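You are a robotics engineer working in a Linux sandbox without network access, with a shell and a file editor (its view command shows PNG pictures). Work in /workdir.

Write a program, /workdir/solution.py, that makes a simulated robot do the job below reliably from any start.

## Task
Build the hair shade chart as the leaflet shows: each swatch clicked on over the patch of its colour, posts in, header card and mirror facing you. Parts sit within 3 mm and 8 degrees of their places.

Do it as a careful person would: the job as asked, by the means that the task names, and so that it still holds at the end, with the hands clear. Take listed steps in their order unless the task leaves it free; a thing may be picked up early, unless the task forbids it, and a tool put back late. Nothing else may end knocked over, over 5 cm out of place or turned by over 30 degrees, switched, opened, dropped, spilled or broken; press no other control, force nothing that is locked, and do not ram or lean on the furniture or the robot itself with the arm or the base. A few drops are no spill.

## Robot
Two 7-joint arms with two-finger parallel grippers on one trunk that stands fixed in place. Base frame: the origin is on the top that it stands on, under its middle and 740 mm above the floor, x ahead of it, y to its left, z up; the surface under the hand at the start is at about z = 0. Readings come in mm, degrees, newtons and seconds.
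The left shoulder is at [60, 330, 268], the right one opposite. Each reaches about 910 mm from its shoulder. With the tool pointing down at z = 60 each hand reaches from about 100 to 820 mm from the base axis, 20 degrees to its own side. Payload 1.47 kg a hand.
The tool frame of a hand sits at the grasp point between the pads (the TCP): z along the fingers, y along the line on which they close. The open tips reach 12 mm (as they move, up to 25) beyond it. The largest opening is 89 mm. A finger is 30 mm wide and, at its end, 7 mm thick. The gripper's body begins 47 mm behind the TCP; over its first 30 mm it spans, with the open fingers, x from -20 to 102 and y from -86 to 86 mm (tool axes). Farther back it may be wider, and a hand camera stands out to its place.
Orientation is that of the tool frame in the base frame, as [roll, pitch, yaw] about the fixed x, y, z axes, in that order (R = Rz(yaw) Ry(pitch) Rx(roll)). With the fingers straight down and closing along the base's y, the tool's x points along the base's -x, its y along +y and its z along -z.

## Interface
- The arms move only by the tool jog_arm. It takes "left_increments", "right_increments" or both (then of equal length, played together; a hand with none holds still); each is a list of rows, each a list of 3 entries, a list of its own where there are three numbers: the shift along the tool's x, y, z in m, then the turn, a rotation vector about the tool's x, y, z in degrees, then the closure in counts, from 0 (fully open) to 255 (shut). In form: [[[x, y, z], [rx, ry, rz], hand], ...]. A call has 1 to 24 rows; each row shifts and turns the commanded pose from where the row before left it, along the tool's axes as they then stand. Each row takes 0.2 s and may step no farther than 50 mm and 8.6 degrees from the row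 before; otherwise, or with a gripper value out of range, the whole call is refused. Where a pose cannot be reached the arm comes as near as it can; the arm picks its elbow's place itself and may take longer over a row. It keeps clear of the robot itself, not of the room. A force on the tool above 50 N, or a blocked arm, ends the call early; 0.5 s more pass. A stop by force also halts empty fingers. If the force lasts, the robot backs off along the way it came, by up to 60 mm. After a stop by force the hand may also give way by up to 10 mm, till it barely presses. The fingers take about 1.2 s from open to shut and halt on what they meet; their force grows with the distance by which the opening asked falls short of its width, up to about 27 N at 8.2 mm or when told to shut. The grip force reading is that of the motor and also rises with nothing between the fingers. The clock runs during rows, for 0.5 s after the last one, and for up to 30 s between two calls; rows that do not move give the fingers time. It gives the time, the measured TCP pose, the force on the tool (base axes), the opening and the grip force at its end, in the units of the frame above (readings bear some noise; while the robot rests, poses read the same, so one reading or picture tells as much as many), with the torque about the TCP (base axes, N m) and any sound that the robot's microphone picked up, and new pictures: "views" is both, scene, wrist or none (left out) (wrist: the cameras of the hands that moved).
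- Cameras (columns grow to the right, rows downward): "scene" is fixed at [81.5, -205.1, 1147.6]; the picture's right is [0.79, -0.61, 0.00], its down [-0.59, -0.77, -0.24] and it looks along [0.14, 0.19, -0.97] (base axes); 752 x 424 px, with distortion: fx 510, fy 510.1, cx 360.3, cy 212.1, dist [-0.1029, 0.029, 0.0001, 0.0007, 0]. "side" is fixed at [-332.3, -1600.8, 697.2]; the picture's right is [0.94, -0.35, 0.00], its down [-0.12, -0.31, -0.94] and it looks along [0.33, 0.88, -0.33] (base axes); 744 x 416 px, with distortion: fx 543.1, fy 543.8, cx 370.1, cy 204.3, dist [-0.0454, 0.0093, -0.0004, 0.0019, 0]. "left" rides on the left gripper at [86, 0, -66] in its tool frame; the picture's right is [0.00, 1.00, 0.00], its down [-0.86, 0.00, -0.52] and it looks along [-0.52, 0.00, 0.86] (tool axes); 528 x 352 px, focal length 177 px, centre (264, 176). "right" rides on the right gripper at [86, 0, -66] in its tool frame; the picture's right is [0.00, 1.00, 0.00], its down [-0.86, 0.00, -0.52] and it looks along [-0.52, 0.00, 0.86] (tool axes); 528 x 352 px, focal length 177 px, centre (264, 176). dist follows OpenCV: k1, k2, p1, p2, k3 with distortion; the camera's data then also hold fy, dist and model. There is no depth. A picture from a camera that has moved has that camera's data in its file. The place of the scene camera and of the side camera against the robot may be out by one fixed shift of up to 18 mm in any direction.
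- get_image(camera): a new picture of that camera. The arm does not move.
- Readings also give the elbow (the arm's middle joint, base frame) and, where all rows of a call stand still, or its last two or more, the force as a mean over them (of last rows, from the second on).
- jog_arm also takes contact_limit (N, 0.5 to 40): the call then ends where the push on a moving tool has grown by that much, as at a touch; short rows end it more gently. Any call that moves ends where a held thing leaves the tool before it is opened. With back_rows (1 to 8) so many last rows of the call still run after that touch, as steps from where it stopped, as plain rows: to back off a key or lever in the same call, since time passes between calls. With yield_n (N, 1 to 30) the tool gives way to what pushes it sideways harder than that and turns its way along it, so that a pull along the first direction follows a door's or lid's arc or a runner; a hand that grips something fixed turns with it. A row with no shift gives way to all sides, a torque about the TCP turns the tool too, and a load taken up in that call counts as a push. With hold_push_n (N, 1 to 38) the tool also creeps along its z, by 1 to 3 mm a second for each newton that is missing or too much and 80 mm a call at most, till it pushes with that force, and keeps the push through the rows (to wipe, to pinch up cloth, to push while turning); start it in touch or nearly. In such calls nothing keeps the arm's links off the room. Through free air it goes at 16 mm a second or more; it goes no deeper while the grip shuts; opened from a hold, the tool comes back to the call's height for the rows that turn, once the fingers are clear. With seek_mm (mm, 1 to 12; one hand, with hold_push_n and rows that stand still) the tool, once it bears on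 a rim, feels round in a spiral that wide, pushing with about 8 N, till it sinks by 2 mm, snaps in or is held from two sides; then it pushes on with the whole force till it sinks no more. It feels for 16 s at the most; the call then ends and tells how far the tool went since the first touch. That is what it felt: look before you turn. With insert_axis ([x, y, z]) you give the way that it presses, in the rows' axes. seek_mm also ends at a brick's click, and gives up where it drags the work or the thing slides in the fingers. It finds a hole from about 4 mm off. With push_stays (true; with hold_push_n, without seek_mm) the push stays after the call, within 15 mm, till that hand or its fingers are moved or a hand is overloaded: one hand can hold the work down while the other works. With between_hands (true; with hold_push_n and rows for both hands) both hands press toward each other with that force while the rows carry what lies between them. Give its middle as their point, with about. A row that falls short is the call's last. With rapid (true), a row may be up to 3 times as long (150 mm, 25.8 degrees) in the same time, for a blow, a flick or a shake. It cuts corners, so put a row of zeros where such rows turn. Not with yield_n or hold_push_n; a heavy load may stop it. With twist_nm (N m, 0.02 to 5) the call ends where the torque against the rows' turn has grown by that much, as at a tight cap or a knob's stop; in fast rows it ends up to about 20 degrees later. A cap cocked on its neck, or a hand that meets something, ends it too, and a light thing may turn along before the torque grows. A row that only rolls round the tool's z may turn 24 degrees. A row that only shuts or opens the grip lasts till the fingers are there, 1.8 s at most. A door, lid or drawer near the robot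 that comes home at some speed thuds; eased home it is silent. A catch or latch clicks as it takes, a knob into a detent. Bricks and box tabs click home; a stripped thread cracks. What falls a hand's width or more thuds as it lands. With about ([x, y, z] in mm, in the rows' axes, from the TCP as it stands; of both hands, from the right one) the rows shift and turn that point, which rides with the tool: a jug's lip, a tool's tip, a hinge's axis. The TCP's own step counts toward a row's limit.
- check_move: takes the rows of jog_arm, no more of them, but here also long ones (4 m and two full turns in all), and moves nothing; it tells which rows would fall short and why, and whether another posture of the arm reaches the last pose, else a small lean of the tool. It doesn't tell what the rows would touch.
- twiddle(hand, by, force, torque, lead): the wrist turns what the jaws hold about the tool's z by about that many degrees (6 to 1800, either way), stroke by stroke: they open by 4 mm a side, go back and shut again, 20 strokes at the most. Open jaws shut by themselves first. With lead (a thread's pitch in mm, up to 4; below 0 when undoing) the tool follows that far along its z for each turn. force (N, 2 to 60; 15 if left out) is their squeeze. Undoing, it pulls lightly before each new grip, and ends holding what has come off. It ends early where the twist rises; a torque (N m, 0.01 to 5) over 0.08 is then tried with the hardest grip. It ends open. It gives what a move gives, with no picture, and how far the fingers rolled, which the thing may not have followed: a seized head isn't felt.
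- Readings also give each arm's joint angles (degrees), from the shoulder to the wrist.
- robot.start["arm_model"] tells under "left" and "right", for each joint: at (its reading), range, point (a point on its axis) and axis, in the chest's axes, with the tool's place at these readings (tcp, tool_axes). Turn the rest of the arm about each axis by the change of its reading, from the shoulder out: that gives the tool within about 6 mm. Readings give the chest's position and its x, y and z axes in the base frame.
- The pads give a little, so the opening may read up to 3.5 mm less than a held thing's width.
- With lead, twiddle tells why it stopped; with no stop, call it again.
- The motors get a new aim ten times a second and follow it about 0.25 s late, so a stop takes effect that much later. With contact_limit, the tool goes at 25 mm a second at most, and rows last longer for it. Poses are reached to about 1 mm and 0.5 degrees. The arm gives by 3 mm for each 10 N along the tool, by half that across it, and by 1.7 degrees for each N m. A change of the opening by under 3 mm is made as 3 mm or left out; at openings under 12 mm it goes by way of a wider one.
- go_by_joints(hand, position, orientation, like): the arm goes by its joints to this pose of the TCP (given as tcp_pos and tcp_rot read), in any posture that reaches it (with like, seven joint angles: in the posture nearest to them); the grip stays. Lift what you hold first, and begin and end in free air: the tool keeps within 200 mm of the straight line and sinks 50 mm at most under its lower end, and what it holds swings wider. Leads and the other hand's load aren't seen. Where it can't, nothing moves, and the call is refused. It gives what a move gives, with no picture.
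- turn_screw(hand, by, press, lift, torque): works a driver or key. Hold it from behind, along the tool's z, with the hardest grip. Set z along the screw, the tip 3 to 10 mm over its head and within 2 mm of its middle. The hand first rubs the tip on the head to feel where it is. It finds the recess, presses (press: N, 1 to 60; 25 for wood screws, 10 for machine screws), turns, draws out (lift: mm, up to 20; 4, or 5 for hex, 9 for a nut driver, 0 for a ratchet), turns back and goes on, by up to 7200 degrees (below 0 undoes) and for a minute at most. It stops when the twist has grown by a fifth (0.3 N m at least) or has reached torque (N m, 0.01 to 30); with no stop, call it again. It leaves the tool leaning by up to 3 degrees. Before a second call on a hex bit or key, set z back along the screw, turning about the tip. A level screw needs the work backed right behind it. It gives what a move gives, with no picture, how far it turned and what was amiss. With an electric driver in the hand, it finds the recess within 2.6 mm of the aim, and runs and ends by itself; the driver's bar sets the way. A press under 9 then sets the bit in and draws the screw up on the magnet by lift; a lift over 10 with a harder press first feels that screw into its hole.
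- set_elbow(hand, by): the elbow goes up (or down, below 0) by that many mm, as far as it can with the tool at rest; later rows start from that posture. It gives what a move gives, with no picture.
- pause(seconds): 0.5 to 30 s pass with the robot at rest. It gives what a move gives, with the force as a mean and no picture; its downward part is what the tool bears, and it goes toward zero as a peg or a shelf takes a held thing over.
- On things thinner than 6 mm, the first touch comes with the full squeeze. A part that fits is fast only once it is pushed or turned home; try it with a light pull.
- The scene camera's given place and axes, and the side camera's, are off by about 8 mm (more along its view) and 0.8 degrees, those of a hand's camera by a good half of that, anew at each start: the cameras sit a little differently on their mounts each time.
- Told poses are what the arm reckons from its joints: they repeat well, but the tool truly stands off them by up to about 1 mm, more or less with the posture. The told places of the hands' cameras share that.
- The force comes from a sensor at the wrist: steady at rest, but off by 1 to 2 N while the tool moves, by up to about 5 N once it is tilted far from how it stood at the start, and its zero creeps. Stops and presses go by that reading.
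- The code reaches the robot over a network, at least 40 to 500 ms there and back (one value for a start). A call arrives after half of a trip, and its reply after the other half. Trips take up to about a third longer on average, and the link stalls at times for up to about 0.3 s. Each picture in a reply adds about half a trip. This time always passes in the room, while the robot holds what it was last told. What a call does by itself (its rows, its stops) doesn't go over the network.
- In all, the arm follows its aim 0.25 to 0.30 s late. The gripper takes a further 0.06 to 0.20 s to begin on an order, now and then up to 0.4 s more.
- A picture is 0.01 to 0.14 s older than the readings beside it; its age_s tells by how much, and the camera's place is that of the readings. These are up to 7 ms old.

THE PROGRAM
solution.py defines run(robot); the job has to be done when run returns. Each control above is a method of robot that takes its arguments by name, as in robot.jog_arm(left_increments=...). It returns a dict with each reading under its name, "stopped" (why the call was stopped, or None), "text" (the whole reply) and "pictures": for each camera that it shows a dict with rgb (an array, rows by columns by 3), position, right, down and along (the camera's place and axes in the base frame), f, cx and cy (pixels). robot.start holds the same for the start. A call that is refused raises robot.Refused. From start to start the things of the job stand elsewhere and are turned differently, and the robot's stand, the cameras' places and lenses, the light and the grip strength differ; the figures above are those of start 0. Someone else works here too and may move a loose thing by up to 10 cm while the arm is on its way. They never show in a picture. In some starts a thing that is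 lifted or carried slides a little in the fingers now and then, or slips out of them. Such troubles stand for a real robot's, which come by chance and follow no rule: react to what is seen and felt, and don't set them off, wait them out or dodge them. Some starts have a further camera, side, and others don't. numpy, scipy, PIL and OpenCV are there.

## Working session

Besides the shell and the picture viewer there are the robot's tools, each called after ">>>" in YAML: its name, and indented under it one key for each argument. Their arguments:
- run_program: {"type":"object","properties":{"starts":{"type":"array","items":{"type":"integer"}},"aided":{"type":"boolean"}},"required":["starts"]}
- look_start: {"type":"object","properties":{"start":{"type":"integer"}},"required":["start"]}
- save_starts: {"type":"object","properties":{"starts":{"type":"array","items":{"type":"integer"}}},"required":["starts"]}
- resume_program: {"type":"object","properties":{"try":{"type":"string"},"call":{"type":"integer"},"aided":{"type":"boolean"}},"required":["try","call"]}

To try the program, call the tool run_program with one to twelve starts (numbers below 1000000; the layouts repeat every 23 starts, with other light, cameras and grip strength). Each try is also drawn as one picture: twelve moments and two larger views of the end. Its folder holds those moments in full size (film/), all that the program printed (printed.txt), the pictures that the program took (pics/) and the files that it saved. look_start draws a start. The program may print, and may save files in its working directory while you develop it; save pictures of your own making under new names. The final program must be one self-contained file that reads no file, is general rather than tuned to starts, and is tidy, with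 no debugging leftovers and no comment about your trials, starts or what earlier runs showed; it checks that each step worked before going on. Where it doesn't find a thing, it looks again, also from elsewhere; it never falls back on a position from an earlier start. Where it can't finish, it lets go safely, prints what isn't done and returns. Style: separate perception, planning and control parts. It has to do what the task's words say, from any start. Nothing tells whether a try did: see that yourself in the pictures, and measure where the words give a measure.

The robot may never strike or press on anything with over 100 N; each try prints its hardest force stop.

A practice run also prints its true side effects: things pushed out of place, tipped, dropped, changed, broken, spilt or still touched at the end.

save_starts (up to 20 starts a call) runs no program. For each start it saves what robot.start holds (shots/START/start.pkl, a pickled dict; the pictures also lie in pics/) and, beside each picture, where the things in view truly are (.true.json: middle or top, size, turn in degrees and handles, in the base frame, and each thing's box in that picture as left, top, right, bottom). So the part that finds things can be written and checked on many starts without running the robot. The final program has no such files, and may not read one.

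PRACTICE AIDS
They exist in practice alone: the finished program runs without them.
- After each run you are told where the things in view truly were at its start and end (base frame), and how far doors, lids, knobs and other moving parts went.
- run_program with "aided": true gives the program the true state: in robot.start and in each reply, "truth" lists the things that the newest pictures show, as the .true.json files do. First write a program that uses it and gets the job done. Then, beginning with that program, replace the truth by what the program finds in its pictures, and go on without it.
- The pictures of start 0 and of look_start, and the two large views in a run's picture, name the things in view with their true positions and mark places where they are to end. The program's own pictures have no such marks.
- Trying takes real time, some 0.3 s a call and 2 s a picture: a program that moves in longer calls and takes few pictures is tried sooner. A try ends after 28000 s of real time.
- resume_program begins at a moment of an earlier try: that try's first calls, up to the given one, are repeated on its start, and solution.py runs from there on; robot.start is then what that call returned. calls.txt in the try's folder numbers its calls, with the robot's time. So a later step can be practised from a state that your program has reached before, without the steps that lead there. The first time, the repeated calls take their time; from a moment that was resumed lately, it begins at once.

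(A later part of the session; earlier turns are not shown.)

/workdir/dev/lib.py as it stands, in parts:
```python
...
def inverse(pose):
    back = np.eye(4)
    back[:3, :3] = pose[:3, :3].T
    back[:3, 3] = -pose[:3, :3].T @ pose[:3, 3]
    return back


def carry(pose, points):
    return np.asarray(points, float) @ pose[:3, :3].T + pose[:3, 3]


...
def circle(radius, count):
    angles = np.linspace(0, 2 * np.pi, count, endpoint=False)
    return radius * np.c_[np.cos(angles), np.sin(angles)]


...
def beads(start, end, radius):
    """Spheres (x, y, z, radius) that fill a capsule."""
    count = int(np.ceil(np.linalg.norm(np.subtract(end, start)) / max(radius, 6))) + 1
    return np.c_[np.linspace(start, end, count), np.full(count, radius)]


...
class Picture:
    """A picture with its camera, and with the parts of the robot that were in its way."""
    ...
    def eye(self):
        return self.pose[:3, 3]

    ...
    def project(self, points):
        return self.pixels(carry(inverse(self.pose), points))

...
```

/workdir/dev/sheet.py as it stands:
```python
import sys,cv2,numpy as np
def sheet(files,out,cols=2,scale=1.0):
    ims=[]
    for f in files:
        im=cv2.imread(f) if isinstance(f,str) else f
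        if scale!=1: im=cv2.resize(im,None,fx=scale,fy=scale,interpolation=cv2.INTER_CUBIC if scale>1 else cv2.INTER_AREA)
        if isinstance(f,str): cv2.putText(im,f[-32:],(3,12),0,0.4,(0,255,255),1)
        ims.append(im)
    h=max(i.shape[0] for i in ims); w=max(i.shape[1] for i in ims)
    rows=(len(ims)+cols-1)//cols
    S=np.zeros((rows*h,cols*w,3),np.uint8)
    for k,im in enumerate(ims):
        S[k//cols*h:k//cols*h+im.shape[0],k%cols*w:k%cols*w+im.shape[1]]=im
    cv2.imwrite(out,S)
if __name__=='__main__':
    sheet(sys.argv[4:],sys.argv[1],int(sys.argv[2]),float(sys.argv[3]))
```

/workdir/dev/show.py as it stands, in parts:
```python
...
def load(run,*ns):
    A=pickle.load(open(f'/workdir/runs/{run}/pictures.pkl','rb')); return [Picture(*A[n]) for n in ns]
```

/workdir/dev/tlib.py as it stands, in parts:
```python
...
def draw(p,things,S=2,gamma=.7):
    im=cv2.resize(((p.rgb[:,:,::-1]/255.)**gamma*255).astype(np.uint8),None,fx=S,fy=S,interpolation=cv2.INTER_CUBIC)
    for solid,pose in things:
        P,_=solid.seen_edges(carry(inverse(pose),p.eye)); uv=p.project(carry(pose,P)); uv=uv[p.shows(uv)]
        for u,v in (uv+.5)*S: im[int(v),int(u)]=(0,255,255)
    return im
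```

```bash
cd /workdir && cat src/g_grips.py src/h_control.py
```

```text
# ---- gripping and carrying parts --------------------------------------------

class Grip:
    """A pinch on a part: at the origin of a frame, along its y, with the hand leaning about that line."""

    def __init__(self, frame, width, lean, cost, play=15):
        self.tool = frame @ turn(y=lean) @ DOWN @ shift(z=10 - finger_tip(width))
        self.width, self.way_out = width, frame[:3, 2]
        self.cost = cost + (lean / 12) ** 2
        self.opening, self.release = (width + play, max(width + 8, 16)) if width else (0, 0)

    def hover(self, pose, rise=None):
        """The tool backed away from the part; by default until it is above all small things."""
        tip = carry(pose @ self.tool, (0, 0, finger_tip(self.width)))
        way_out = pose[:3, :3] @ self.way_out
        return shift(*way_out * (max(60, (122 - tip[2]) / way_out[2]) if rise is None else rise)) @ pose @ self.tool


def grips(frame, width, leans, cost=0.0, play=15):
    """Pinches with the camera on either side."""
    return [Grip(frame @ turn(z=yaw), width, lean, cost, play) for yaw in (0, 180) for lean in leans]


def lowest_corner(lean):
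    """Where the leaning fingers reach lowest, in the frame of their grip."""
    return carry(turn(y=lean), (15 * np.sign(lean), 0, -10))


def swatch_grips(leans, cost=0.0, play=15):
    """The head is held by its sides, with the fingertips just above its underside."""
    return [grip for lean in leans for grip in grips(shift(z=3 - lowest_corner(lean)[2]) @ turn(z=90), 26, [lean], cost, play)]


def post_grips(yaw, width, cost):
    """The column is held by the middle of the fingers or, where room is scarce, by their leading halves."""
    frame = shift(z=72) @ turn(z=yaw)
    return grips(frame, width, LEANS, cost) + [Grip(frame @ turn(z=side) @ shift(9 * np.sign(lean), 0, 8), width, lean, cost + 5, 10)
                                               for side in (0, 180) for lean in LEANS[1:]]


def touches(spot, cost):
    """The tips of the shut fingers on a spot."""
    return [Grip(shift(*spot) @ turn(z=yaw) @ shift(*-lowest_corner(lean)), 0, lean, cost)
            for lean in LEANS[:7] for yaw in range(0, 360, 45)]


LEANS = (0, 15, -15, 28, -28, 40, -40, 52)
GRIPS = {
    SWATCH: swatch_grips(LEANS) + swatch_grips(LEANS[:5], cost=8, play=8),
    POST: post_grips(0, 16, cost=0) + post_grips(90, 20, cost=1),
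    MIRROR: grips(shift(*DISC[:3, 3]) @ turn(z=90), 58, LEANS) + grips(DISC @ shift(z=10), 8, LEANS, cost=6, play=24),
    CARD: [grip for along in (0, -40, 40) for grip in grips(shift(along, 0, 66), 5, LEANS[:5], abs(along) / 5, play=27)]}
PRESSES = touches((0, 0, 18), 0)  # on a swatch's head
DRAGS = PRESSES + touches((0, -36, 13), 4)  # on its head or on its hair
FEET = [(x, y, 6, 9) for x, y in grid((-8, 8), (-8, 8))]
FILLINGS = {SWATCH: beads((0, 0, 9), (0, -50, 9), 15),
            POST: np.r_[beads((0, 0, 30), (0, 0, 96), 13), FEET],
            MIRROR: np.r_[[(*DISC[:3, 3], 30), (0, 0, 28, 12)], FEET],
            CARD: np.concatenate([beads((-102, 0, z), (102, 0, z), 8) for z in (6, 42, 79)])}
LIFTS = {SWATCH: 52, POST: 52, MIRROR: 52, CARD: 105}  # how high above its place a part is carried


def load_of(solid, held):
    """Spheres in the tool frame that fill a part which sits in the hand with a pose."""
    return np.c_[carry(held, FILLINGS[solid][:, :3]), FILLINGS[solid][:, 3]]


@dataclass
class Reach:
    """How a hand comes down on a part and lifts it."""
    cost: float
    postures: np.ndarray  # from hovering (first) by the grip to the lifted part (last)


@dataclass
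class Transfer:
    cost: float
    arm: Arm
    grip: Grip
    goal: np.ndarray
    pick: Reach
    place: Reach


class Errand:
    """Plans how a part gets to its goal: directly, or by way of a stop where it is gripped anew."""

    EASY = 18.0  # a transfer that costs no more is taken as it is

    def __init__(self, planner, part, failed=()):
        self.planner, self.world, self.part, self.failed = planner, planner.world, part, list(failed)
        self.reaches = {}
        self.parkings = {arm: planner.parkings(planner.other(arm)) for arm in planner.arms}

    def reach(self, arm, grip, pose, opening):
        key = arm, grip, pose.tobytes(), opening
        if key not in self.reaches:
            self.reaches[key] = self.find_reach(arm, grip, pose, opening)
        return self.reaches[key]

    def find_reach(self, arm, grip, pose, opening):
        part, board = self.part, self.world.board
        top, bottom = grip.hover(pose), grip.hover(pose, 0)
        tools = np.array([shift(*share * (top - bottom)[:3, 3]) @ bottom for share in (1, 0.7, 0.45, 0.2, 0)]
                         + [shift(z=share * LIFTS[part.solid]) @ bottom for share in (0.5, 1)])
        corners = carry(pose, part.solid.corners)
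        touched = [part, board] if corners[:, 2].min() > SOCKET_FLOOR - 2 else [part]
        holders = touched + [thing for thing in self.world.things if thing.solid.gap(carry(inverse(thing.pose), corners)).min() < 4]
        load, best = load_of(part.solid, inverse(grip.tool)) if grip.width else None, None
        for elbow in ELBOWS:
            if best and best.cost <= abs(elbow) / 12:
                break
            postures, good = arm.solve(tools, arm.seeds(tools, elbow))
            if good.all() and np.ptp(postures, axis=0).max() < 60:
                clear = min(self.planner.clearance(arm, postures[:5], opening, None, touched, alone=True).min(),
                            self.planner.clearance(arm, postures[5:], grip.width, load, holders, alone=True).min() + 5,
                            self.planner.room(arm, postures[::2], self.parkings[arm]).min(1).max() - 30)
                cost = abs(elbow) / 12 + 2 * max(0, 9 - clear) + 0.5 * max(0, 25 - arm.slack(postures).min())
                if clear > 1 and (not best or cost < best.cost):
                    best = Reach(cost, postures)
        return best

    def direct(self, start, goals, choices, limit=np.inf):
        """The cheapest transfer from a pose to one of some goals; None if there is none within a cost."""
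        options = [(grip.cost + 6 * self.failed.count((arm, grip)) + np.linalg.norm(start[:3, 3] - arm.foot) / 400, arm, grip)
                   for arm in self.planner.arms for grip in choices]
        best = None
        for cost, arm, grip in sorted(options, key=lambda option: option[0]):
            pick = cost < limit and self.reach(arm, grip, start, grip.opening)
            for goal in goals if pick and cost + pick.cost < limit else ():
                place = self.reach(arm, grip, goal, grip.release)
                total = cost + pick.cost + place.cost if place else np.inf
                if total < limit:
                    best, limit = Transfer(total, arm, grip, goal, pick, place), total
        return best

    def room_around(self, places):
        """The free distance around places on the table, the part itself aside."""
        points = np.c_[places[:, :2], np.full(len(places), 9)]
        robot = (cdist(points, self.planner.trunk[:, :3]) - self.planner.trunk[:, 3]).min(1)
        return np.min([self.world.gap(points, [self.part], table=False), self.world.inside(points), robot], 0)

    def free_stops(self):
        """Poses of the part with room all round, those near it and near the board first."""
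        places = grid(*[np.arange(low, high, 30) for low, high in zip(self.world.outline.min(0), self.world.outline.max(0))])
        room = np.minimum(self.room_around(places), cdist(places, [arm.foot[:2] for arm in self.planner.arms]).min(1) - 150)
        away = cdist(places, [self.part.pose[:2, 3], self.world.board.pose[:2, 3]]).sum(1)
        spots = []
        for index in np.argsort(away - 8 * np.minimum(room, 90)):
            if room[index] > 55 and all(np.linalg.norm(places[index] - spot) > 90 for spot in spots):
                spots.append(places[index])
        return [flat(*spot, heading(self.part.pose) + yaw) @ shift(*-self.part.solid.middle[:2])
                for spot in spots[:8] for yaw in (0, 45, -45, 90, -90, 135, -135, 180)]

    def drag_stops(self):
        """Poses to which a swatch can be dragged in a straight line, the roomiest first."""
        outline = carry(self.part.pose, grid((-13, 13), np.linspace(-62, 13, 6), [0]))
        room, stops = self.room_around(outline).min(), []
        for step in np.concatenate([circle(length, 16) for length in (30, 55, 80)]):
            rooms = [self.room_around(outline[:, :2] + share * step).min() for share in np.linspace(0.2, 1, 5)]
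            if min(rooms) > min(room, 8):
                stops.append((np.linalg.norm(step) / 5 - rooms[-1], shift(*step) @ self.part.pose))
        return [stop for _, stop in sorted(stops, key=lambda stop: stop[0])]

    def detour(self, best, stops, choices, goals=None):
        """A much cheaper transfer than the best so far, to a stop from where the part is easy to take to its goals, or just to take."""
        limit = best.cost - 5 if best else np.inf
        for stop in stops:
            if limit < self.EASY:
                break
            first = self.direct(self.part.pose, [stop], choices, limit)
            if first and self.direct(stop, goals or [stop], GRIPS[self.part.solid], self.EASY - 4):
                best, limit = first, first.cost - 5
        return best

    def plan(self, goals):
        """The next transfer of the part; None if it cannot be brought to any of the goals."""
        solid = self.part.solid
        best = self.direct(self.part.pose, goals, GRIPS[solid])
        if solid is not CARD:
            best = self.detour(best, self.free_stops(), GRIPS[solid], goals)
        if solid is SWATCH:
            best = self.detour(best, self.drag_stops(), DRAGS)
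        return best


# =============================================================================
# Control
# =============================================================================


class Trouble(Exception):
    """A step did not work out; what it was after may be tried again."""


class Hand:
    """Moves one arm and reads its sensors."""

    WIDTHS, COUNTS = (0, 4.8, 15.6, 26.4, 36.4, 54.4, 71.6, OPEN), (255, 240, 210, 180, 150, 100, 50, 0)

    def __init__(self, rig, arm):
        self.rig, self.arm, self.side = rig, arm, arm.side
        self.closure = 0
        self.camera_error = np.eye(4)
        self.aim = self.pose  # the pose that the arm was last told

    def reading(self, name):
        return np.array(self.rig.reply[f'{self.side}_{name}'], float)

    @property
    def pose(self):
        pose = shift(*self.reading('tcp_pos'))
        pose[:3, :3] = Rotation.from_euler('xyz', self.reading('tcp_rot'), degrees=True).as_matrix()
        return pose

    def go_by_joints(self, posture):
        """Go straight by the joints; tells whether the robot took the call."""
        goal = self.arm.tool(posture[None])[0]
        angles = Rotation.from_matrix(goal[:3, :3]).as_euler('xyz', degrees=True)
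        try:
            stopped = self.rig.call('go_by_joints', hand=self.side, position=goal[:3, 3].tolist(),
                                    orientation=angles.tolist(), like=posture.tolist())['stopped']
        except self.rig.robot.Refused:
            return False
        self.aim = self.pose if stopped else goal
        if stopped:
            raise Trouble(f'the {self.side} arm was stopped on its way')
        return True

    def go(self, posture):
        """Go to a posture.  Where the robot refuses, go part of the way, and the rest by rows; turn back if they fall short."""
        for share in (0.5, 0.5, None):
            if self.go_by_joints(posture):
                return
            if share:
                self.go_by_joints(self.arm.posture + share * (posture - self.arm.posture))
        start = self.aim
        steps = int(np.abs(posture - self.arm.posture).sum() / 3) + 2
        if not self.follow(self.arm.tool(np.linspace(self.arm.posture, posture, steps)[1:])):
            self.feel(start)
            raise Trouble(f'the {self.side} arm cannot get to where it should')

    def jog(self, steps, **options):
        """Play rows of jog_arm, each given as a shift and a rotation vector."""
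        rows = [[(step[:3] / 1000).tolist(), step[3:].tolist(), self.closure] for step in steps]
        return self.rig.call('jog_arm', **{f'{self.side}_increments': rows}, **options)

    def follow(self, poses, **options):
        """Go through poses that lie close together; tells whether the hand got to the last without being stopped."""
        steps = [untwist(inverse(before) @ after) for before, after in zip([self.aim, *poses], poses)]
        arrived = all(not self.jog(steps[first:first + 24], **options)['stopped'] for first in range(0, len(steps), 24))
        arrived = arrived and not any('out of reach' in key for key in self.rig.reply) and apart(self.pose, poses[-1])[0] < 5
        self.aim = poses[-1] if arrived else self.pose
        return arrived

    def feel(self, goal, stride=30.0, **options):
        """Go straight towards a pose; tells whether the hand got there."""
        step = untwist(inverse(self.aim) @ goal)
        count = int(max(np.linalg.norm(step[:3]) / stride, np.linalg.norm(step[3:]) / 6)) + 1
        return self.follow([self.aim @ twist(step * (done + 1) / count) for done in range(count)], **options)

    def move(self, goal, stride=30.0, **options):
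        if not self.feel(goal, stride, **options):
            raise Trouble(f'the {self.side} hand was stopped')

    def press(self, force, **options):
        """Push straight down; gives the reply."""
        reply = self.jog(np.zeros((8, 6)), hold_push_n=force, insert_axis=(-self.aim[2, :3]).tolist(), **options)
        self.aim = self.pose
        return reply

    def set_opening(self, width):
        closure = int(np.interp(width, self.WIDTHS, self.COUNTS))
        if closure != self.closure:
            self.closure = closure
            self.jog(np.zeros((1, 6)))

    def picture(self):
        shot = self.rig.robot.get_image(camera=self.side)['pictures'][self.side]
        return self.rig.picture(shot, self)


class Rig:
    """The robot: both hands, and the planner that keeps them clear."""

    def __init__(self, robot, world):
        self.robot, self.reply = robot, robot.start
        arms = [Arm(side, robot.start) for side in ('left', 'right')]
        self.hands = {arm: Hand(self, arm) for arm in arms}
        self.planner = Planner(world, arms)
        self.take(robot.start)

    def take(self, reply):
        self.reply = reply
        for arm, hand in self.hands.items():
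            arm.posture, arm.opening = hand.reading('joint angles'), float(hand.reading('gripper_width'))
        return reply

    def call(self, name, **arguments):
        return self.take(getattr(self.robot, name)(**arguments))

    def picture(self, shot, hand=None):
        """Make a picture from a shot of a hand's camera, or of a fixed one."""
        spheres = [arm.spheres_now(0, 6 if other is hand else 7) for arm, other in self.hands.items()]
        pieces = [carry(other.pose, corners) for arm, other in self.hands.items() for corners in hand_pieces(arm.opening)]
        return Picture(shot, hand and hand.side, np.concatenate([MAST, *spheres]), pieces,
                       hand.camera_error if hand else np.eye(4))

    def travel(self, arm, posture):
        """Bring an arm to a posture by a clear way; tells whether there was one."""
        route = self.planner.route(arm, posture)
        for stop in route or ():
            self.hands[arm].go(stop)
        return route is not None

    def park(self, idle, postures):
        """Take an arm out of the way of the other one's postures."""
        for parking in self.planner.best_parkings(idle, postures)[:4]:
            if self.planner.travel(parking, idle.posture) < 8 or self.travel(idle, parking):
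                return

    def bring(self, arm, *postures, room=60):
        """Bring an arm to the first of some postures, with room around all of them."""
        idle = self.planner.other(arm)
        if self.planner.room(arm, way_through([arm.posture, *postures]), [idle.posture]).min() < room:
            self.park(idle, postures)
        if not self.travel(arm, postures[0]):
            self.park(arm, [idle.posture])
            self.park(idle, postures)
            if not self.travel(arm, postures[0]):
                raise Trouble(f'there is no clear way for the {arm.side} arm')
```

```bash
cd /workdir && cat src/i_lookout.py src/j_job.py
```

```text
class Lookout:
    """Moves the hands' cameras about and keeps the world up to date."""

    def __init__(self, rig, world):
        self.rig, self.planner, self.world = rig, rig.planner, world

    def visit(self, view):
        """A picture from a viewpoint; None if it cannot be reached."""
        hand = self.rig.hands[view.arm]
        try:
            hand.set_opening(OPEN)
            self.rig.bring(view.arm, view.posture, room=120)
        except Trouble:
            return None
        return hand.picture()

    def scan(self, spots=None):
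        """Pictures from on high until each spot, by default of the whole table, has been seen from two places."""
        if spots is None:
            spots = grid(np.arange(-150, 900, 35), np.arange(-850, 851, 35), [0])
            spots = spots[cdist(spots, [arm.foot for arm in self.planner.arms]).min(1) < 780]

        def near(eye):
            return np.linalg.norm(spots[:, :2] - eye[:2], axis=1) < 430

        def gain(view):
            seen = sum((shown * (1 + (np.linalg.norm(eye - view.camera[:3, 3]) < 140)) for eye, shown in covered), 0)
            return (sights[view] * wanted * np.maximum(2 - seen, 0)).sum() - self.planner.travel(view.posture, view.arm.posture) / 20

        sights = {view: self.planner.in_sight(view, spots) & near(view.camera[:3, 3]) for view in self.planner.high_viewpoints()}
        pictures, covered = [], []
        while sights and len(pictures) < 14:
            wanted = self.world.inside(spots) > 10
            view = max(sights, key=gain)
            if gain(view) < 15:
                break
            del sights[view]
            picture = self.visit(view)
            if picture:
                self.world.widen(picture)
                pictures.append(picture)
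                covered.append((picture.eye, picture.shows(picture.project(spots)) & near(picture.eye)))
        return pictures

    def look_at(self, points, count, arms=None, distances=(230, 300), slants=(15, 35)):
        """Pictures of some points from directions that differ as much as they can."""
        def merit(view):
            novelty = min([apart(view.camera, picture.pose)[1] for picture in pictures] + [120])
            return novelty - self.planner.travel(view.posture, view.arm.posture) / 4 - view.camera[2, 3] / 10

        views, pictures = self.planner.viewpoints_on(points, arms or self.planner.arms, distances, slants), []
        for _ in range(count + 3):
            if views and len(pictures) < count:
                view = max(views, key=merit)
                views.remove(view)
                pictures += filter(None, [self.visit(view)])
        return pictures

    def calibrate(self, pictures):
        """Find how each camera sits on its hand, and correct the pictures and the board's pose."""
        board, steps = self.world.board, []
        for hand in self.rig.hands.values():
            own = [picture for picture in pictures if picture.side == hand.side]
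            error, pose, met = calibrate(board.pose, own)
            if met > 0.7:
                hand.camera_error = error
                steps.append(untwist(inverse(board.pose) @ pose))
                for picture in own:
                    picture.mount(error)
        if steps:
            board.pose = board.pose @ twist(np.mean(steps, 0))

    def find_furniture(self, pictures):
        """Start the world anew with the board, the leaflet, and the rack with the card."""
        world = self.world
        pose = find_board(world, pictures)
        if pose is None:
            raise Trouble('the board was not found')
        world.board = Thing('board', BOARD, pose)
        world.things = [world.board]
        self.calibrate(pictures)
        for name, solid, heights in (('leaflet', LEAFLET, (20, 100)), ('rack', RACK, (8,))):
            pose = find_large(world, pictures, solid, heights)
            if pose is None:
                raise Trouble(f'the {name} was not found')
            world.things.append(Thing(name, solid, pose))
        pose = find_card(pose, pictures)
        if pose is None:
            raise Trouble('the header card was not found')
        world.things.append(Thing('header card', CARD, pose))

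    def survey(self):
        """Find everything on the table; gives the pictures that were taken."""
        world, start = self.world, self.rig.robot.start['pictures']
        pictures = [self.rig.picture(start[hand.side], hand) for hand in self.rig.hands.values()]
        for picture in pictures + [self.rig.picture(start['scene'])]:
            world.widen(picture)
        for hand in self.rig.hands.values():
            hand.move(shift(z=max(0, world.TALLEST + 40 - hand.pose[2, 3])) @ hand.pose)
        for attempts_left in (2, 1, 0):
            pictures += self.scan()
            try:
                self.find_furniture(pictures)
            except Trouble:
                if attempts_left:
                    continue
                raise
            parts = find_parts(world, pictures, PART_COUNTS)
            if len(parts) == sum(PART_COUNTS.values()):
                break
        world.things += parts
        world.things += find_clutter(world, pictures)
        world.floor = 0
        spots = carry(world.board.pose, [(*patch, BOARD_TOP) for patch in PATCHES + POST_SOCKETS])
        for arm in self.planner.arms:
            pictures += self.look_at(spots, 3, [arm])
        self.calibrate(pictures)
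        for part in parts:
            part.pose = refine(part.solid, part.pose, pictures, reaches=FINE, others=world.besides(part))[0]
            part.colour = swatch_colour(part.pose, pictures)
        return pictures

    def search(self, lost):
        """Find loose parts again, first around where they were last."""
        world, lost = self.world, list(lost)
        world.things, world.floor = world.besides(*lost), POST_HEIGHT
        pictures, around = [], lost[0].pose[:3, 3] * [1, 1, 0]
        for attempt in range(3):
            pictures += self.scan() if attempt else self.look_at(around + grid((-70, 0, 70), (-70, 0, 70), [10]), 3, distances=(280, 350))
            lost += world.missed_in(pictures)
            world.things = world.besides(*lost)
            found = find_parts(world, pictures, Counter(part.solid for part in lost), None if attempt else around)
            if len(found) == len(lost):
                break
        for part, pose in identify(lost, found, pictures):
            part.pose, part.fitted = pose, False
            world.things.append(part)
        world.floor = 0

    def confirm(self, part, picture):
        """Check in a close picture that a part and its neighbours are still where they were, else find them."""
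        others = self.world.besides(part)
        lost = self.world.missed_in([picture])
        if part.solid is CARD:
            pose, met = refine(CARD, part.pose, [picture], (2, 1, 0, 2, 0, 0.5), FINE, part.pose, others)
        else:
            pose, met = best_turn(part.solid, part.pose, [picture], (0, 90) if part.solid is POST else (0,), others=others)
            lost += [part] * bool(met < 0.55 and part not in lost)
        if lost:
            self.search(lost)
            return False
        distance, angle = apart(pose, part.pose)
        part.pose = pose
        return distance < 6 and angle < 8

    def inspect(self, parts):
        """Look at fitted parts from several sides, and find again those that do not sit in their places."""
        pictures = self.look_at(np.concatenate([part.corners for part in parts]), 3, distances=(300, 380))
        for picture in pictures:
            register(self.world, picture)
        amiss = [part for part in parts if not sits(self.world, part, pictures)]
        for part in amiss:
            part.fitted = False
        if any(part.solid is not CARD for part in amiss):
            self.search([part for part in amiss if part.solid is not CARD])


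class Fitter:
    """Picks parts up and fits them to the board."""

    TOUCH = 5.0  # the force in N that counts as meeting something

    def __init__(self, rig, world, lookout):
        self.rig, self.planner, self.world, self.lookout = rig, rig.planner, world, lookout
        self.hand = self.part = self.grip = None  # the hand at work, if any, and what it is after
        self.held = None  # the part's pose in the tool frame

    # ---- handling

    def approach(self, part, transfer):
        """Bring the fingers down to a part; tells whether it was where the plan has it."""
        hand, grip = self.rig.hands[transfer.arm], transfer.grip
        hand.set_opening(grip.opening)
        self.rig.bring(hand.arm, *transfer.pick.postures[::2], room=100)
        if not part.fitted and not self.lookout.confirm(part, hand.picture()):
            return False
        self.hand, self.part, self.grip, self.held = hand, part, grip, inverse(grip.tool)
        hand.move(grip.hover(part.pose))
        hand.move(grip.hover(part.pose, 0 if grip.width else 4), contact_limit=self.TOUCH)
        return True

    def lift(self):
        hand, part = self.hand, self.part
        hand.set_opening(0)
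        if abs(hand.arm.opening - self.grip.width) > 2.5:
            raise Trouble(f'the fingers did not close on the {part.name}')
        self.world.things.remove(part)
        hand.arm.load = load_of(part.solid, self.held)
        self.bring_part(shift(z=LIFTS[part.solid]) @ hand.aim @ self.held, stride=15)

    def holds(self):
        return self.hand.arm.load is not None and abs(self.hand.arm.opening - self.grip.width) < 2.5

    def check_hold(self):
        self.part.pose = self.hand.pose @ self.held
        if not self.holds():
            raise Trouble(f'the {self.part.name} slipped out')

    def bring_part(self, pose, **options):
        """Move the held part straight to a pose; tells whether it got there untouched."""
        arrived = self.hand.feel(pose @ inverse(self.held), **options)
        self.check_hold()
        return arrived

    def set_down(self):
        """Lower the held part until it rests on something."""
        pose = self.hand.aim @ self.held
        self.bring_part(shift(z=-2 - carry(pose, self.part.solid.corners)[:, 2].min()) @ pose, contact_limit=3)

    def let_go(self):
        """Open the fingers and back away from the part."""
        hand, part, grip = self.hand, self.part, self.grip
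        hand.set_opening(max(grip.release, hand.arm.opening))
        if part not in self.world.things:
            self.world.things.append(part)
        hand.arm.load = self.hand = None
        hand.feel(shift(*(grip.hover(part.pose) - grip.hover(part.pose, 0))[:3, 3]) @ hand.aim)

    def give_up(self, transfer):
        """After a trouble, put back what the hand holds and get it clear."""
        if self.hand:
            self.part.pose = self.hand.pose @ self.held
            with suppress(Trouble):
                self.check_hold()
                self.bring_part(shift(z=max(0, transfer.goal[2, 3] + LIFTS[self.part.solid] - self.part.pose[2, 3])) @ self.part.pose)
                self.rig.bring(transfer.arm, *transfer.pick.postures[::-2])
            with suppress(Trouble):
                self.check_hold()
                self.set_down()
            self.let_go()

    def drag(self, part, goal):
        """Press on a swatch with the fingertips and draw it over the table."""
        hand = self.hand
        hand.feel(shift(z=-9) @ hand.aim, stride=2, contact_limit=3)
        hand.feel(shift(*(goal - part.pose)[:3, 3]) @ hand.aim, stride=4, hold_push_n=5, insert_axis=(-hand.aim[2, :3]).tolist())
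        part.pose = hand.pose @ self.held
        self.let_go()
        self.lookout.search([part])

    # ---- sighting

    def post_watcher(self):
        """Bring the free hand to where its camera sees the held part from the side; None if it cannot get there."""
        busy, part = self.hand.arm, self.part
        arm, closing = self.planner.other(busy), self.hand.pose[:3, 1]
        spots = carry(part.pose, part.solid.corners * [1, 1, 0.5])
        views = self.planner.viewpoints_on(spots, [arm], (200, 270, 340), (45, 60))

        def merit(view):
            sight = view.camera[:3, 3] - part.pose[:3, 3]
            return abs(unit(sight) @ closing) - np.linalg.norm(sight) / 800

        self.rig.hands[arm].set_opening(OPEN)
        for view in sorted(views, key=merit, reverse=True):
            room = self.planner.room(busy, [busy.posture], [view.posture]).min()
            if room > 45 and self.rig.travel(arm, view.posture):
                return self.rig.hands[arm]
        return None

    def sight(self, watcher=None):
        """Measure how the held part stands to the board; tells whether it showed well."""
        part, pictures = self.part, [hand.picture() for hand in (self.hand, watcher) if hand]
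        tool = [register(self.world, picture, part) for picture in pictures][0] @ self.hand.pose
        pose, met = fit_in_hand(part.solid, tool @ inverse(self.grip.tool), tool, pictures)
        if met > 0.5:
            part.pose, self.held = pose, inverse(self.hand.pose) @ pose
        return met > 0.6

    # ---- fitting

    def insert(self, goal, attempt):
        """Sight the part above its goal and make attempts, the later ones a little to the side.

        A swatch is first sighted by its own hand's camera alone.
        """
        if self.part.solid is SWATCH and self.sight() and attempt(goal):
            return
        watcher = None
        for aside in ((0, 0), (0, 0), *circle(1.5, 4)):
            self.bring_part(shift(z=LIFTS[self.part.solid]) @ goal)
            watcher = watcher or self.post_watcher()
            self.sight(watcher)
            if attempt(goal @ shift(*aside)):
                return
        raise Trouble(f'the {self.part.name} did not go into its place')

    def click_on(self, goal):
        """Press a swatch onto its peg; tells whether it went on."""
        self.bring_part(shift(z=PEG_HEIGHT + 2) @ goal, contact_limit=self.TOUCH)
        self.part.clicked = 'snap' in str(self.hand.press(24, seek_mm=4).get('heard'))
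        self.check_hold()
        return self.part.clicked or self.part.pose[2, 3] < goal[2, 3] + 1.5

    def press_home(self, part):
        """Press with the shut fingers on a swatch that sits on its peg but was not heard to click."""
        transfer = Errand(self.planner, part).direct(part.pose, [part.pose], PRESSES)
        if transfer and self.approach(part, transfer):
            self.hand.press(30)
            self.let_go()

    def plug_in(self, goal):
        """Lower the foot of a post or of the mirror into its socket; tells whether it went in."""
        self.bring_part(shift(z=BOARD_TOP - SOCKET_FLOOR + 6) @ goal, contact_limit=self.TOUCH)
        self.bring_part(shift(z=-2) @ goal, stride=3, contact_limit=8)
        return self.part.pose[2, 3] < goal[2, 3] + 4

    def lead_in(self, mouth, watcher):
        """Lead the card into the tops of the grooves, one corner after the other; tells whether it went freely."""
        def tipped(along, height, angle):
            return mouth @ shift(along - 108, 0, height) @ turn(y=-angle) @ shift(108)

        for height in (10, 5):
            self.bring_part(tipped(2.5, height, 4), stride=10)
            self.sight(watcher)
        unloaded = self.hand.reading('wrist_torque')
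        for step in ((2.5, -4, 4), (2.5, -9, 4), (-3, -9, 4), (-3, -9, 1.2), (-3, -9, 0), (0, -12, 0), (0, -18, 0)):
            self.bring_part(tipped(*step), stride=4, contact_limit=3)
            if np.linalg.norm(self.hand.reading('wrist_torque') - unloaded) > 0.17:
                self.bring_part(shift(z=mouth[2, 3] + 20 - self.part.pose[2, 3]) @ self.part.pose, stride=10)
                return False
        return True

    def slide_in(self, goal):
        """Bring the card down between the posts."""
        watcher = self.post_watcher()
        if not watcher:
            raise Trouble('no camera can be brought to face the header card')
        if not any(self.lead_in(goal @ shift(z=POST_HEIGHT - GROOVE_FLOOR), watcher) for _ in range(4)):
            raise Trouble('the header card did not go into the grooves')
        self.bring_part(shift(z=3) @ goal, stride=4, contact_limit=8)
        self.bring_part(shift(z=-1) @ goal, stride=2, contact_limit=2)

    def deliver(self, part, transfer, final):
        """Carry the held part to the goal of a transfer and leave it there."""
        self.rig.bring(transfer.arm, *transfer.place.postures[::-2])
        self.check_hold()
        if not final:
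            self.set_down()
        elif part.solid is CARD:
            self.slide_in(transfer.goal)
        else:
            self.insert(transfer.goal, self.click_on if part.solid is SWATCH else self.plug_in)
        part.pose = transfer.goal
        self.let_go()
        if final:
            picture = self.rig.hands[transfer.arm].picture()
            register(self.world, picture)
            if part.solid is not CARD and not sits(self.world, part, [picture]):
                raise Trouble(f'the {part.name} does not sit in its place')
            part.fitted = True
            if part.solid is SWATCH and not part.clicked:
                self.press_home(part)

    def fit(self, part, goals):
        """Bring a part to one of its goal poses, trying again after each trouble."""
        failed = []
        for _ in range(10):
            if part not in self.world.things:
                raise Trouble(f'the {part.name} is lost')
            transfer = Errand(self.planner, part, failed).plan(goals)
            if transfer is None:
                raise Trouble(f'no hand can bring the {part.name} to its place')
            try:
                if not self.approach(part, transfer):
                    continue
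                if transfer.grip.width:
                    self.lift()
                    self.deliver(part, transfer, any(transfer.goal is goal for goal in goals))
                else:
                    self.drag(part, transfer.goal)
            except Trouble:
                failed.append((transfer.arm, transfer.grip))
                self.give_up(transfer)
                if not part.fitted:
                    self.lookout.search([part])
            if part.fitted:
                return
        raise Trouble(f'the {part.name} could not be fitted')


# =============================================================================
# The job
# =============================================================================


def list_steps(world, pictures):
    """Each part with the poses in which it may end, in the leaflet's order."""
    board = world.board.pose
    swatches, posts, cards, mirrors = ([thing for thing in world.things if thing.solid is solid]
                                       for solid in (SWATCH, POST, CARD, MIRROR))
    patches = np.array([colour_at(carry(board, PATCH_SPOTS + [*patch, 0]), pictures) for patch in PATCHES])
    pegs = pair_colours(np.array([swatch.colour for swatch in swatches]), patches)
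    steps = []
    for peg, swatch in sorted(zip(pegs, swatches), key=lambda pair: pair[0]):
        swatch.name = f'swatch for patch {peg + 1}'
        steps.append((swatch, [board @ shift(*PEGS[peg], BOARD_TOP)]))
    posts.sort(key=lambda post: carry(inverse(board), post.pose[:3, 3])[0])
    steps += [(post, [board @ shift(*socket, SOCKET_FLOOR) @ turn(z=yaw) for yaw in (0, 180)])
              for post, socket in zip(posts, POST_SOCKETS)]
    steps += [(card, [board @ shift(0, POST_SOCKETS[0][1], SOCKET_FLOOR + GROOVE_FLOOR)]) for card in cards]
    return steps + [(mirror, [board @ shift(*MIRROR_SOCKET, SOCKET_FLOOR)]) for mirror in mirrors]


def build(fitter, steps):
    """Fit the parts that are not yet in their places, going on past those that fail."""
    for part, goals in steps:
        posts_in = sum(other.fitted for other, _ in steps if other.solid is POST) == len(POST_SOCKETS)
        if not part.fitted and (posts_in or part.solid is not CARD):
            try:
                fitter.fit(part, goals)
            except Trouble as trouble:
                print(f'Trouble: {trouble}.')


def run(robot):
    world = World()
    rig = Rig(robot, world)
    lookout = Lookout(rig, world)
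    fitter = Fitter(rig, world, lookout)
    try:
        steps = list_steps(world, lookout.survey())
        for _ in range(2):
            build(fitter, steps)
            lookout.inspect([part for part, _ in steps if part.fitted])
            if all(part.fitted for part, _ in steps):
                break
    except Trouble as trouble:
        print(f'Not done: {trouble}.')
        return
    left = [part.name for part, _ in steps if not part.fitted]
    print(f'Not fitted: {", ".join(left)}.' if left else 'The chart is built.')
```

```bash
cd /workdir && for f in dev/ed.py dev/tail_log.py dev/brief.sh dev/show.py dev/tlib.py dev/build.sh dev/t_moves.py dev/fake.py; do echo "=== $f"; cat $f; done; ls dev
```

```text
=== dev/ed.py
def sub(path, old, new, count=1):
    path='/workdir/src/'+path if '/' not in path else path
    s=open(path).read(); assert old in s, (path, old); open(path,'w').write(s.replace(old,new,count))
def between(path, first, last, new):
    """replace from the text first up to (not including) the text last"""
    path='/workdir/src/'+path if '/' not in path else path
    s=open(path).read(); i=s.index(first); j=len(s) if last is None else s.index(last,i+1); open(path,'w').write(s[:i]+new+s[j:])
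=== dev/tail_log.py


# ---------------------------------------------------------------- development log (not part of the final program)
import pickle, re, time, traceback
np.set_printoptions(suppress=True, precision=1, linewidth=220)
_LOG = open('log.txt', 'w'); _PICS = []; _N = [0]
def _note(*a): print(*a, file=_LOG, flush=True)
def _p(T): return f'{T[:3, 3]} h{heading(T):.1f} t{np.degrees(np.arccos(min(1, abs(T[2, 2])))):.1f}'
def _wrap(owner, name, after=None, before=None):
    f = getattr(owner, name) if not isinstance(owner, dict) else owner[name]
    def g(*a, **k):
        if before: before(*a, **k)
        r = f(*a, **k)
        if after: after(r, *a, **k)
        return r
    if isinstance(owner, dict): owner[name] = g
    else: setattr(owner, name, g)
def _call(r, rig, name, **k):
    _N[0] += 1
    s = k.get('hand') or ('left' if 'left_increments' in k else 'right')
    extra = {a: v for a, v in r.items() if not re.match('truth|left joints|right joints|left_|right_|chest|clock|pictures|text|stopped|head', a)}
    opt = {a: v for a, v in k.items() if a in ('contact_limit', 'hold_push_n', 'seek_mm')}
    _note(f"  #{_N[0]} {r['clock']:.0f}s {name[:2]} {s[0]}", np.array(r[s + '_tcp_pos']), 'F', np.array(r[s + '_force']), 'T', np.array(r[s + '_wrist_torque']).round(2).tolist(), 'w', r[s + '_gripper_width'], opt or '',
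          (np.array(r[s + '_joint angles']) - k['like']).round() if 'like' in k and np.abs(np.array(r[s + '_joint angles']) - k['like']).max() > 8 else '', re.sub(r'stopped in (row \d+) \(\w+ hand\)', r'\1', r['stopped'] or '')[:70], str(extra).replace('tool went since the first touch', '')[:150] if extra else '')
_wrap(Rig, 'call', _call)
_rc = Rig.call
def _rc2(rig, name, **k):
    try: return _rc(rig, name, **k)
    except rig.robot.Refused as e:
        arm = [a for a in rig.hands if a.side == k.get('hand')]
        _note('REFUSED', e, np.array(k.get('position')), *[(a.posture, np.array(k['like']), rig.planner.clearance(a, np.linspace(a.posture, k['like'], 7), a.opening)) for a in arm]); raise
Rig.call = _rc2
def _pic(r, hand):
    _N[0] += 1; _note(f'  #{_N[0]} picture {len(_PICS) - 1} {hand.side}', r.eye)
_wrap(Hand, 'picture', _pic)
_wrap(Picture, '__init__', None, lambda self, *a: _PICS.append(a))
_wrap(Trouble, '__init__', None, lambda self, *a: _note('TROUBLE', *a))
_G = globals()
_wrap(_G, 'calibrate', lambda r, *a: _note('calib', untwist(r[0]).round(2).tolist(), _p(r[1]), round(r[2], 2)))
_wrap(_G, 'register', lambda r, w, *a: _note('   board offset', untwist(inverse(w.board.pose) @ r @ w.board.pose)))
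_wrap(_G, 'fit_in_hand', lambda r, solid, pose, tool, pics: (_DEPTH.__setitem__(0, 0), _note('   in hand', len(pics), untwist(inverse(tool @ shift(z=15)) @ r[0] @ inverse(pose) @ tool @ shift(z=15)), round(r[1], 2), _true(solid, r[0]))), lambda *a: _DEPTH.__setitem__(0, 1))
_TRUTH = []
def _true(solid, pose):
    c = carry(pose, {SWATCH: (0, -24.5, 9), POST: (0, 0, 52), MIRROR: (0, 5.5, 47), CARD: (0, 0, 42.5)}[solid])
    key = {SWATCH: 'swatch', POST: 'post', MIRROR: 'mirror', CARD: 'card'}[solid]
    near = sorted([t for t in _TRUTH if key in t['name']], key=lambda t: np.linalg.norm(c - t['centre']))[:1]
    return ''.join(f"TRUE-EST {np.array(t['centre']) - c} {(t['yaw'] - heading(pose) + 90) % 180 - 90:.1f}" for t in near)
_wrap(_G, 'find_parts', lambda r, *a: _note('parts', [(t.name, _p(t.pose)) for t in r]))
_wrap(_G, 'find_clutter', lambda r, *a: _note('clutter', [(t.solid.low[:2], t.solid.high[:2]) for t in r]))
_DEPTH = [0]
def _ref(r, solid, pose, pictures, *a, **k):
    if len(pictures) <= 3 and solid is not BOARD and not _DEPTH[0]: _note('     fit', untwist(inverse(pose) @ r[0]), round(r[1], 2))
_wrap(_G, 'refine', _ref)
_wrap(_G, 'find_parts', lambda *a: _DEPTH.__setitem__(0, 0), lambda *a: _DEPTH.__setitem__(0, 1))
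def _plan(r, e, goals):
    _note('PLAN', e.part.name, _p(e.part.pose), *(['NONE'] if r is None else [r.arm.side, 'grip', (GRIPS[e.part.solid] + DRAGS).index(r.grip), '' if r.grip.width else 'DRAG', f'cost {r.cost:.1f} = g{r.grip.cost:.1f} p{r.pick.cost:.1f} q{r.place.cost:.1f} ->', _p(r.goal)]))
_wrap(Errand, 'plan', _plan)
_wrap(Lookout, 'search', None, lambda self, lost: _note('SEARCH', [t.name for t in lost]))
_wrap(_G, 'sits', lambda r, w, part, pics: _note('SITS' if len(pics) == 1 else 'INSPECT', part.name, r))
_run = run
def run(robot):
    gi = robot.get_image
    def get_image(**k):
        r = gi(**k); t = r.get('truth') or []
        _TRUTH[:] = t['things'] if isinstance(t, dict) else t
        return r
    robot.get_image = get_image
    t = time.process_time()
    try:
        _run(robot)
    except Exception:
        _note(traceback.format_exc()); print(traceback.format_exc()[-300:])
    finally:
        _note('cpu', time.process_time() - t)
        pickle.dump(_PICS, open('pictures.pkl', 'wb'))
=== dev/brief.sh
#!/bin/bash
# short view of logs: dev/brief.sh runs/015_*
for d in "$@"; do echo "== $d: refused $(grep -c REFUSED $d/log.txt) drags $(grep -c DRAG $d/log.txt) two-cam $(grep -c 'in hand 2' $d/log.txt) $(grep cpu $d/log.txt | cut -c1-8)"; grep -n "TROUBLE\|NONE\|SITS.*False\|INSPECT.*False\|Error\|left the\|out of reach\|above 50\|blocked" $d/log.txt | grep -v "run_path\|raise \|REFUSED\|slipped out" | sed 's/ F \[.*\] w / w /' | cut -c1-${W:-150} | head -${N:-12}; done
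=== dev/show.py
from tlib import *
def crop(p,things,centre,half=70,S=4):
    im=draw(p,things,S); u,v=(p.project(np.array([centre]))[0]+.5)*S
    return cv2.getRectSubPix(im,(2*half*S,int(1.6*half*S)),(float(u),float(v)))
def load(run,*ns):
    A=pickle.load(open(f'/workdir/runs/{run}/pictures.pkl','rb')); return [Picture(*A[n]) for n in ns]
=== dev/tlib.py
import sys,pickle,json,glob,time,re; sys.path.insert(0,'/workdir/dev')
from lib import *
from sheet import sheet
np.set_printoptions(suppress=True,precision=2,linewidth=200)
def truth(s):
    th={}
    for f in glob.glob(f'/workdir/shots/{s%23}/pics/*.true.json'):
        for t in json.load(open(f))['things']: th[t['name']+str(t['centre'])]=t
    if s%23==12: th['x']=dict(name='silver hair swatch',centre=[32,434,9],yaw=-20)
    out=[]
    for t in th.values():
        n=t['name']; T=flat(*t['centre'][:2],t['yaw'])
        if 'swatch' in n: out.append((n.split()[0],T@shift(y=24.5)))
        elif 'post' in n: out.append(('post',T))
        elif 'mirror' in n: out.append(('mirror',T@shift(y=-5.5)))
        elif 'card' in n: out.append(('card',T@shift(z=4)))
        elif 'leaflet' in n: out.append(('leaflet',T@shift(y=-96)))
        else: out.append(('carton',T))
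    return out
def pics(run): return [Picture(*a) for a in pickle.load(open(f'/workdir/runs/{run}/pictures.pkl','rb'))]
def err(T,U,sym=360):
    d=inverse(U)@T; return np.r_[d[:3,3],(heading(d)+sym/2)%sym-sym/2].round(1)
def draw(p,things,S=2,gamma=.7):
    im=cv2.resize(((p.rgb[:,:,::-1]/255.)**gamma*255).astype(np.uint8),None,fx=S,fy=S,interpolation=cv2.INTER_CUBIC)
    for solid,pose in things:
        P,_=solid.seen_edges(carry(inverse(pose),p.eye)); uv=p.project(carry(pose,P)); uv=uv[p.shows(uv)]
        for u,v in (uv+.5)*S: im[int(v),int(u)]=(0,255,255)
    return im
=== dev/build.sh
#!/bin/bash
# usage: dev/build.sh [tail.py]   -> dev/lib.py (library), solution.py (library [+ tail])
cd /workdir; cat src/[a-z]_*.py > dev/lib.py
if [ -n "$1" ]; then cat dev/lib.py "$1" > solution.py; else cp dev/lib.py solution.py; fi
=== dev/t_moves.py
"""all motions of a job on the kinematic fake: counts refusals of the planner"""
from t_plan import *
import random
for s in map(int,sys.argv[1:]) if sys.argv[1:] else range(23):
    f,w,rig=setup(s); b=w.board.pose; t=time.time(); look=Lookout(rig,w); fit=Fitter(rig,w,look); random.seed(s)
    for h in rig.hands.values(): h.feel(shift(z=max(0,330-h.pose[2,3]))@h.pose)
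    by=lambda n:[t for t in w.things if t.name==n]
    jobs=[(by(n)[0],[b@shift(*p,BOARD_TOP)]) for n,p in zip(names,PEGS) if by(n)]
    jobs+=[(t,[b@shift(*p,SOCKET_FLOOR)@turn(z=a) for a in (0,180)]) for t,p in zip(by('post'),POST_SOCKETS)]
    jobs+=[(by('card')[0],[b@shift(0,100,41.5)]),(by('mirror')[0],[b@shift(*MIRROR_SOCKET,SOCKET_FLOOR)])]
    out=[]; moves=0
    def put(arm,q): rig.take(f.put(arm.side,q)); rig.hands[arm].aim=rig.hands[arm].pose
    def width(arm,x): f.d=dict(f.d); f.d[arm.side+'_gripper_width']=x; rig.take(f.d)
    for part,goals in jobs:
        for leg in range(3):
            if random.random()<.15:
                n=len(look.look_at(part.pose[:3,3]*[1,1,0]+grid((-70,0,70),(-70,0,70),[10]),3,distances=(280,350)))
                if n<3: out.append(f'{part.name}:LOOK{n}')
            tr=Errand(rig.planner,part).plan(goals)
            if tr is None: out.append(f'{part.name}:NONE{part.pose[:2,3].round()}/{heading(part.pose):.0f}'); break
            done=any(tr.goal is g for g in goals); arm=tr.arm; n0=f.n
            try:
                step='pick'; width(arm,tr.grip.opening); rig.bring(arm,*tr.pick.postures[::2],room=100)
                if rig.planner.room(arm,tr.pick.postures,[rig.planner.other(arm).posture]).min()<28: out.append(f'{part.name}:TIGHTPICK')
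                if tr.grip.width:
                    put(arm,tr.pick.postures[-1]); width(arm,tr.grip.width); w.things.remove(part); arm.load=load_of(part.solid,inverse(tr.grip.tool))
                    step='place'; rig.bring(arm,*tr.place.postures[::-2])
                    if rig.planner.room(arm,tr.place.postures,[rig.planner.other(arm).posture]).min()<28: out.append(f'{part.name}:TIGHTPLACE')
                    moves+=f.n-n0
                    if done and (part.solid is CARD or random.random()<.2):
                        fit.hand,fit.part=rig.hands[arm],part; part.pose=shift(z=LIFTS[part.solid])@tr.goal
                        width(rig.planner.other(arm),OPEN)
                        if not fit.post_watcher(): out.append(f'{part.name}:NOWATCH')
            except Trouble as e:
                P=rig.planner; goal=tr.pick.postures[0] if step=='pick' else tr.place.postures[-1]
                out.append(f'\n  {part.name}:TROUBLE-{step} {e} at {arm.posture.round()} goal {goal.round()} {arm.tool(goal[None])[0,:3,3].round()} other {P.other(arm).posture.round()} clear {P.clearance(arm,np.linspace(arm.posture,goal,9),arm.opening,arm.load).round()} alone {P.clearance(arm,goal[None],arm.opening,arm.load,alone=True)}\n')
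            if part not in w.things: w.things.append(part)
            arm.load=None; put(arm,tr.place.postures[0]); width(arm,tr.grip.release)
            if tr.cost>14 or not done or leg: out.append(f'{part.name}{"" if done else ">"}:{"" if tr.grip.width else "DRAG"}{arm.side[0]}{tr.cost:.0f}')
            part.pose=tr.goal
            if done: break
        part.pose=goals[0]
    print(s,moves,' '.join(out),f'{time.time()-t:.0f}s',flush=True)
=== dev/fake.py
"""kinematic stand-in for the robot: returns the start pictures, moves exactly"""
import sys,pickle; sys.path.insert(0,'dev')
import numpy as np
from scipy.spatial.transform import Rotation
class Fake:
    class Refused(Exception): pass
    def __init__(s,n,lib):
        s.start=pickle.load(open(f'shots/{n}/start.pkl','rb')); s.d=dict(s.start); s.L=lib; s.arms={k:lib.Arm(k,s.start) for k in('left','right')}; s.n=0
    def put(s,k,q):
        T=s.arms[k].tool(np.array([q]))[0]; s.d=dict(s.d); s.n+=1
        s.d.update({k+'_joint angles':list(q),k+'_tcp_pos':T[:3,3],k+'_tcp_rot':Rotation.from_matrix(T[:3,:3]).as_euler('xyz',degrees=True)}); return s.d
    def go_by_joints(s,hand,position,orientation,like): return s.put(hand,like)
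    def jog_arm(s,**kw):
        for k,a in s.arms.items():
            if k+'_increments' in kw:
                q=np.array([s.d[k+'_joint angles']]); T=a.tool(q)[0]
                for r in kw[k+'_increments']: T=T@s.L.twist(np.r_[np.array(r[0])*1000,r[1]])
                s.put(k,a.solve(T[None],q)[0][0])
        return s.d
    def get_image(s,camera):
        T=s.arms[camera].tool(np.array([s.d[camera+'_joint angles']]))[0]@s.L.CAMERA_MOUNT; p=dict(s.start['pictures'][camera])
        p.update(position=T[:3,3],right=T[:3,0],down=T[:3,1],along=T[:3,2]); return {'pictures':{camera:p}}
ba.py
base0.py
board.pkl
brief.sh
build.sh
cal0.pkl
ed.py
ex.py
ex2.py
exbase.py
fake.py
geo.py
kin0.py
lib.py
m_arm.py
m_board.py
m_board2.py
m_parts.py
m_parts2.py
m_parts3.py
sheet.py
show.py
src_bak1
t1.py
t2.py
t3.py
t4.py
t_map.py
t_moves.py
t_plan.py
t_plan2.py
t_probe.py
t_self.py
t_self2.py
t_table.py
tail_log.py
tail_survey.py
tail_x.py
tlib.py
```

```bash
cd /workdir && cp -r src dev/src_bak2 && cat > dev/m_mast.py <<'EOF'
from tlib import *
caps=eval(sys.argv[1]); S=np.concatenate([beads(*c) for c in caps]); ims=[]
for s in range(25):
    st=pickle.load(open(f'shots/{s}/start.pkl','rb'))
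    if 'side' not in st['pictures']: continue
    p=Picture(st['pictures']['side'],None,np.array([(0,0,-5000,1.)]),[],np.eye(4))
    print(s,p.eye, [k for k in st['pictures']], st.get('head pan, tilt'))
    im=draw(p,[],2,.6)
    for x,y,z,r in S:
        u,v=(p.project(np.array([(x,y,z)]))[0]+.5)*2; d=carry(inverse(p.pose),[x,y,z])[2]
        cv2.circle(im,(int(u),int(v)),int(2*r*p.lens[0,0]/d),(0,255,255),1)
    u,v=(p.project(np.array([(-80,0,430.)]))[0]+.5)*2
    ims.append(cv2.getRectSubPix(im,(400,700),(float(u),float(v))))
print(len(ims))
cv2.imwrite('v/mast.png',np.vstack([np.hstack(ims[:4]),np.hstack((ims[4:8]+ims)[:4])]))
EOF
python dev/m_mast.py "(((0, 0, 15), (0, 0, 15), 48), ((-65, 0, 75), (25, 0, 75), 33), ((-10, 0, 120), (-150, 0, 700), 28), ((-125,0,760),(-125,0,760),80))"
```

```text
0 [ -332.3 -1600.8   697.2] ['scene', 'right', 'left', 'side'] None
1 [ 136.9 -900.3  674.2] ['scene', 'right', 'left', 'side'] None
2 [-418.3 -238.   679.7] ['scene', 'right', 'left', 'side'] None
3 [  556.1 -1231.5  1337. ] ['scene', 'right', 'left', 'side'] None
4 [670.1 637.7 920.6] ['scene', 'right', 'left', 'side'] None
5 [-761.8  -96.2  856.9] ['scene', 'right', 'left', 'side'] None
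6 [ -19.  -385.8 1406. ] ['scene', 'right', 'left', 'side'] None
7 [-1052.  -1921.5   644.4] ['scene', 'right', 'left', 'side'] None
8 [ 605.  -575.4  846.1] ['scene', 'right', 'left', 'side'] [8.6, 62.1]
9 [ -80.  -329.6  950.5] ['scene', 'right', 'left', 'side'] None
10 [662.8 517.1 861.3] ['scene', 'right', 'left', 'side'] [6.7, 64.9]
11 [ 593.2 -363.3  840.5] ['scene', 'right', 'left', 'side'] None
12 [ -316.3 -1290.   1050.4] ['scene', 'right', 'left', 'side'] None
13 [ 117.8 -720.7  680.7] ['scene', 'right', 'left', 'side'] None
14 [ -324.4 -1289.3  1171.7] ['scene', 'right', 'left', 'side'] None
15 [ 639.6 -580.6  709.1] ['scene', 'right', 'left', 'side'] None
16 [ -31.6 -856.1  755.3] ['scene', 'right', 'left', 'side'] None
17 [ 172.6 -830.8  732. ] ['scene', 'right', 'left', 'side'] None
18 [ 617.1 -647.2  758.2] ['scene', 'right', 'left', 'side'] None
19 [ -616.9 -1403.6   626.4] ['scene', 'right', 'left', 'side'] None
20 [-117.2  115.1 1094.7] ['scene', 'right', 'left', 'side'] None
21 [ -429.3 -1495.6   464.4] ['scene', 'right', 'left', 'side'] None
22 [-154.1 -262.3  906.4] ['scene', 'right', 'left', 'side'] None
23 [-132.6   39.1 1104.1] ['scene', 'right', 'left', 'side'] None
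24 [-120.6 -939.4  356.6] ['scene', 'right', 'left', 'side'] None
25
```

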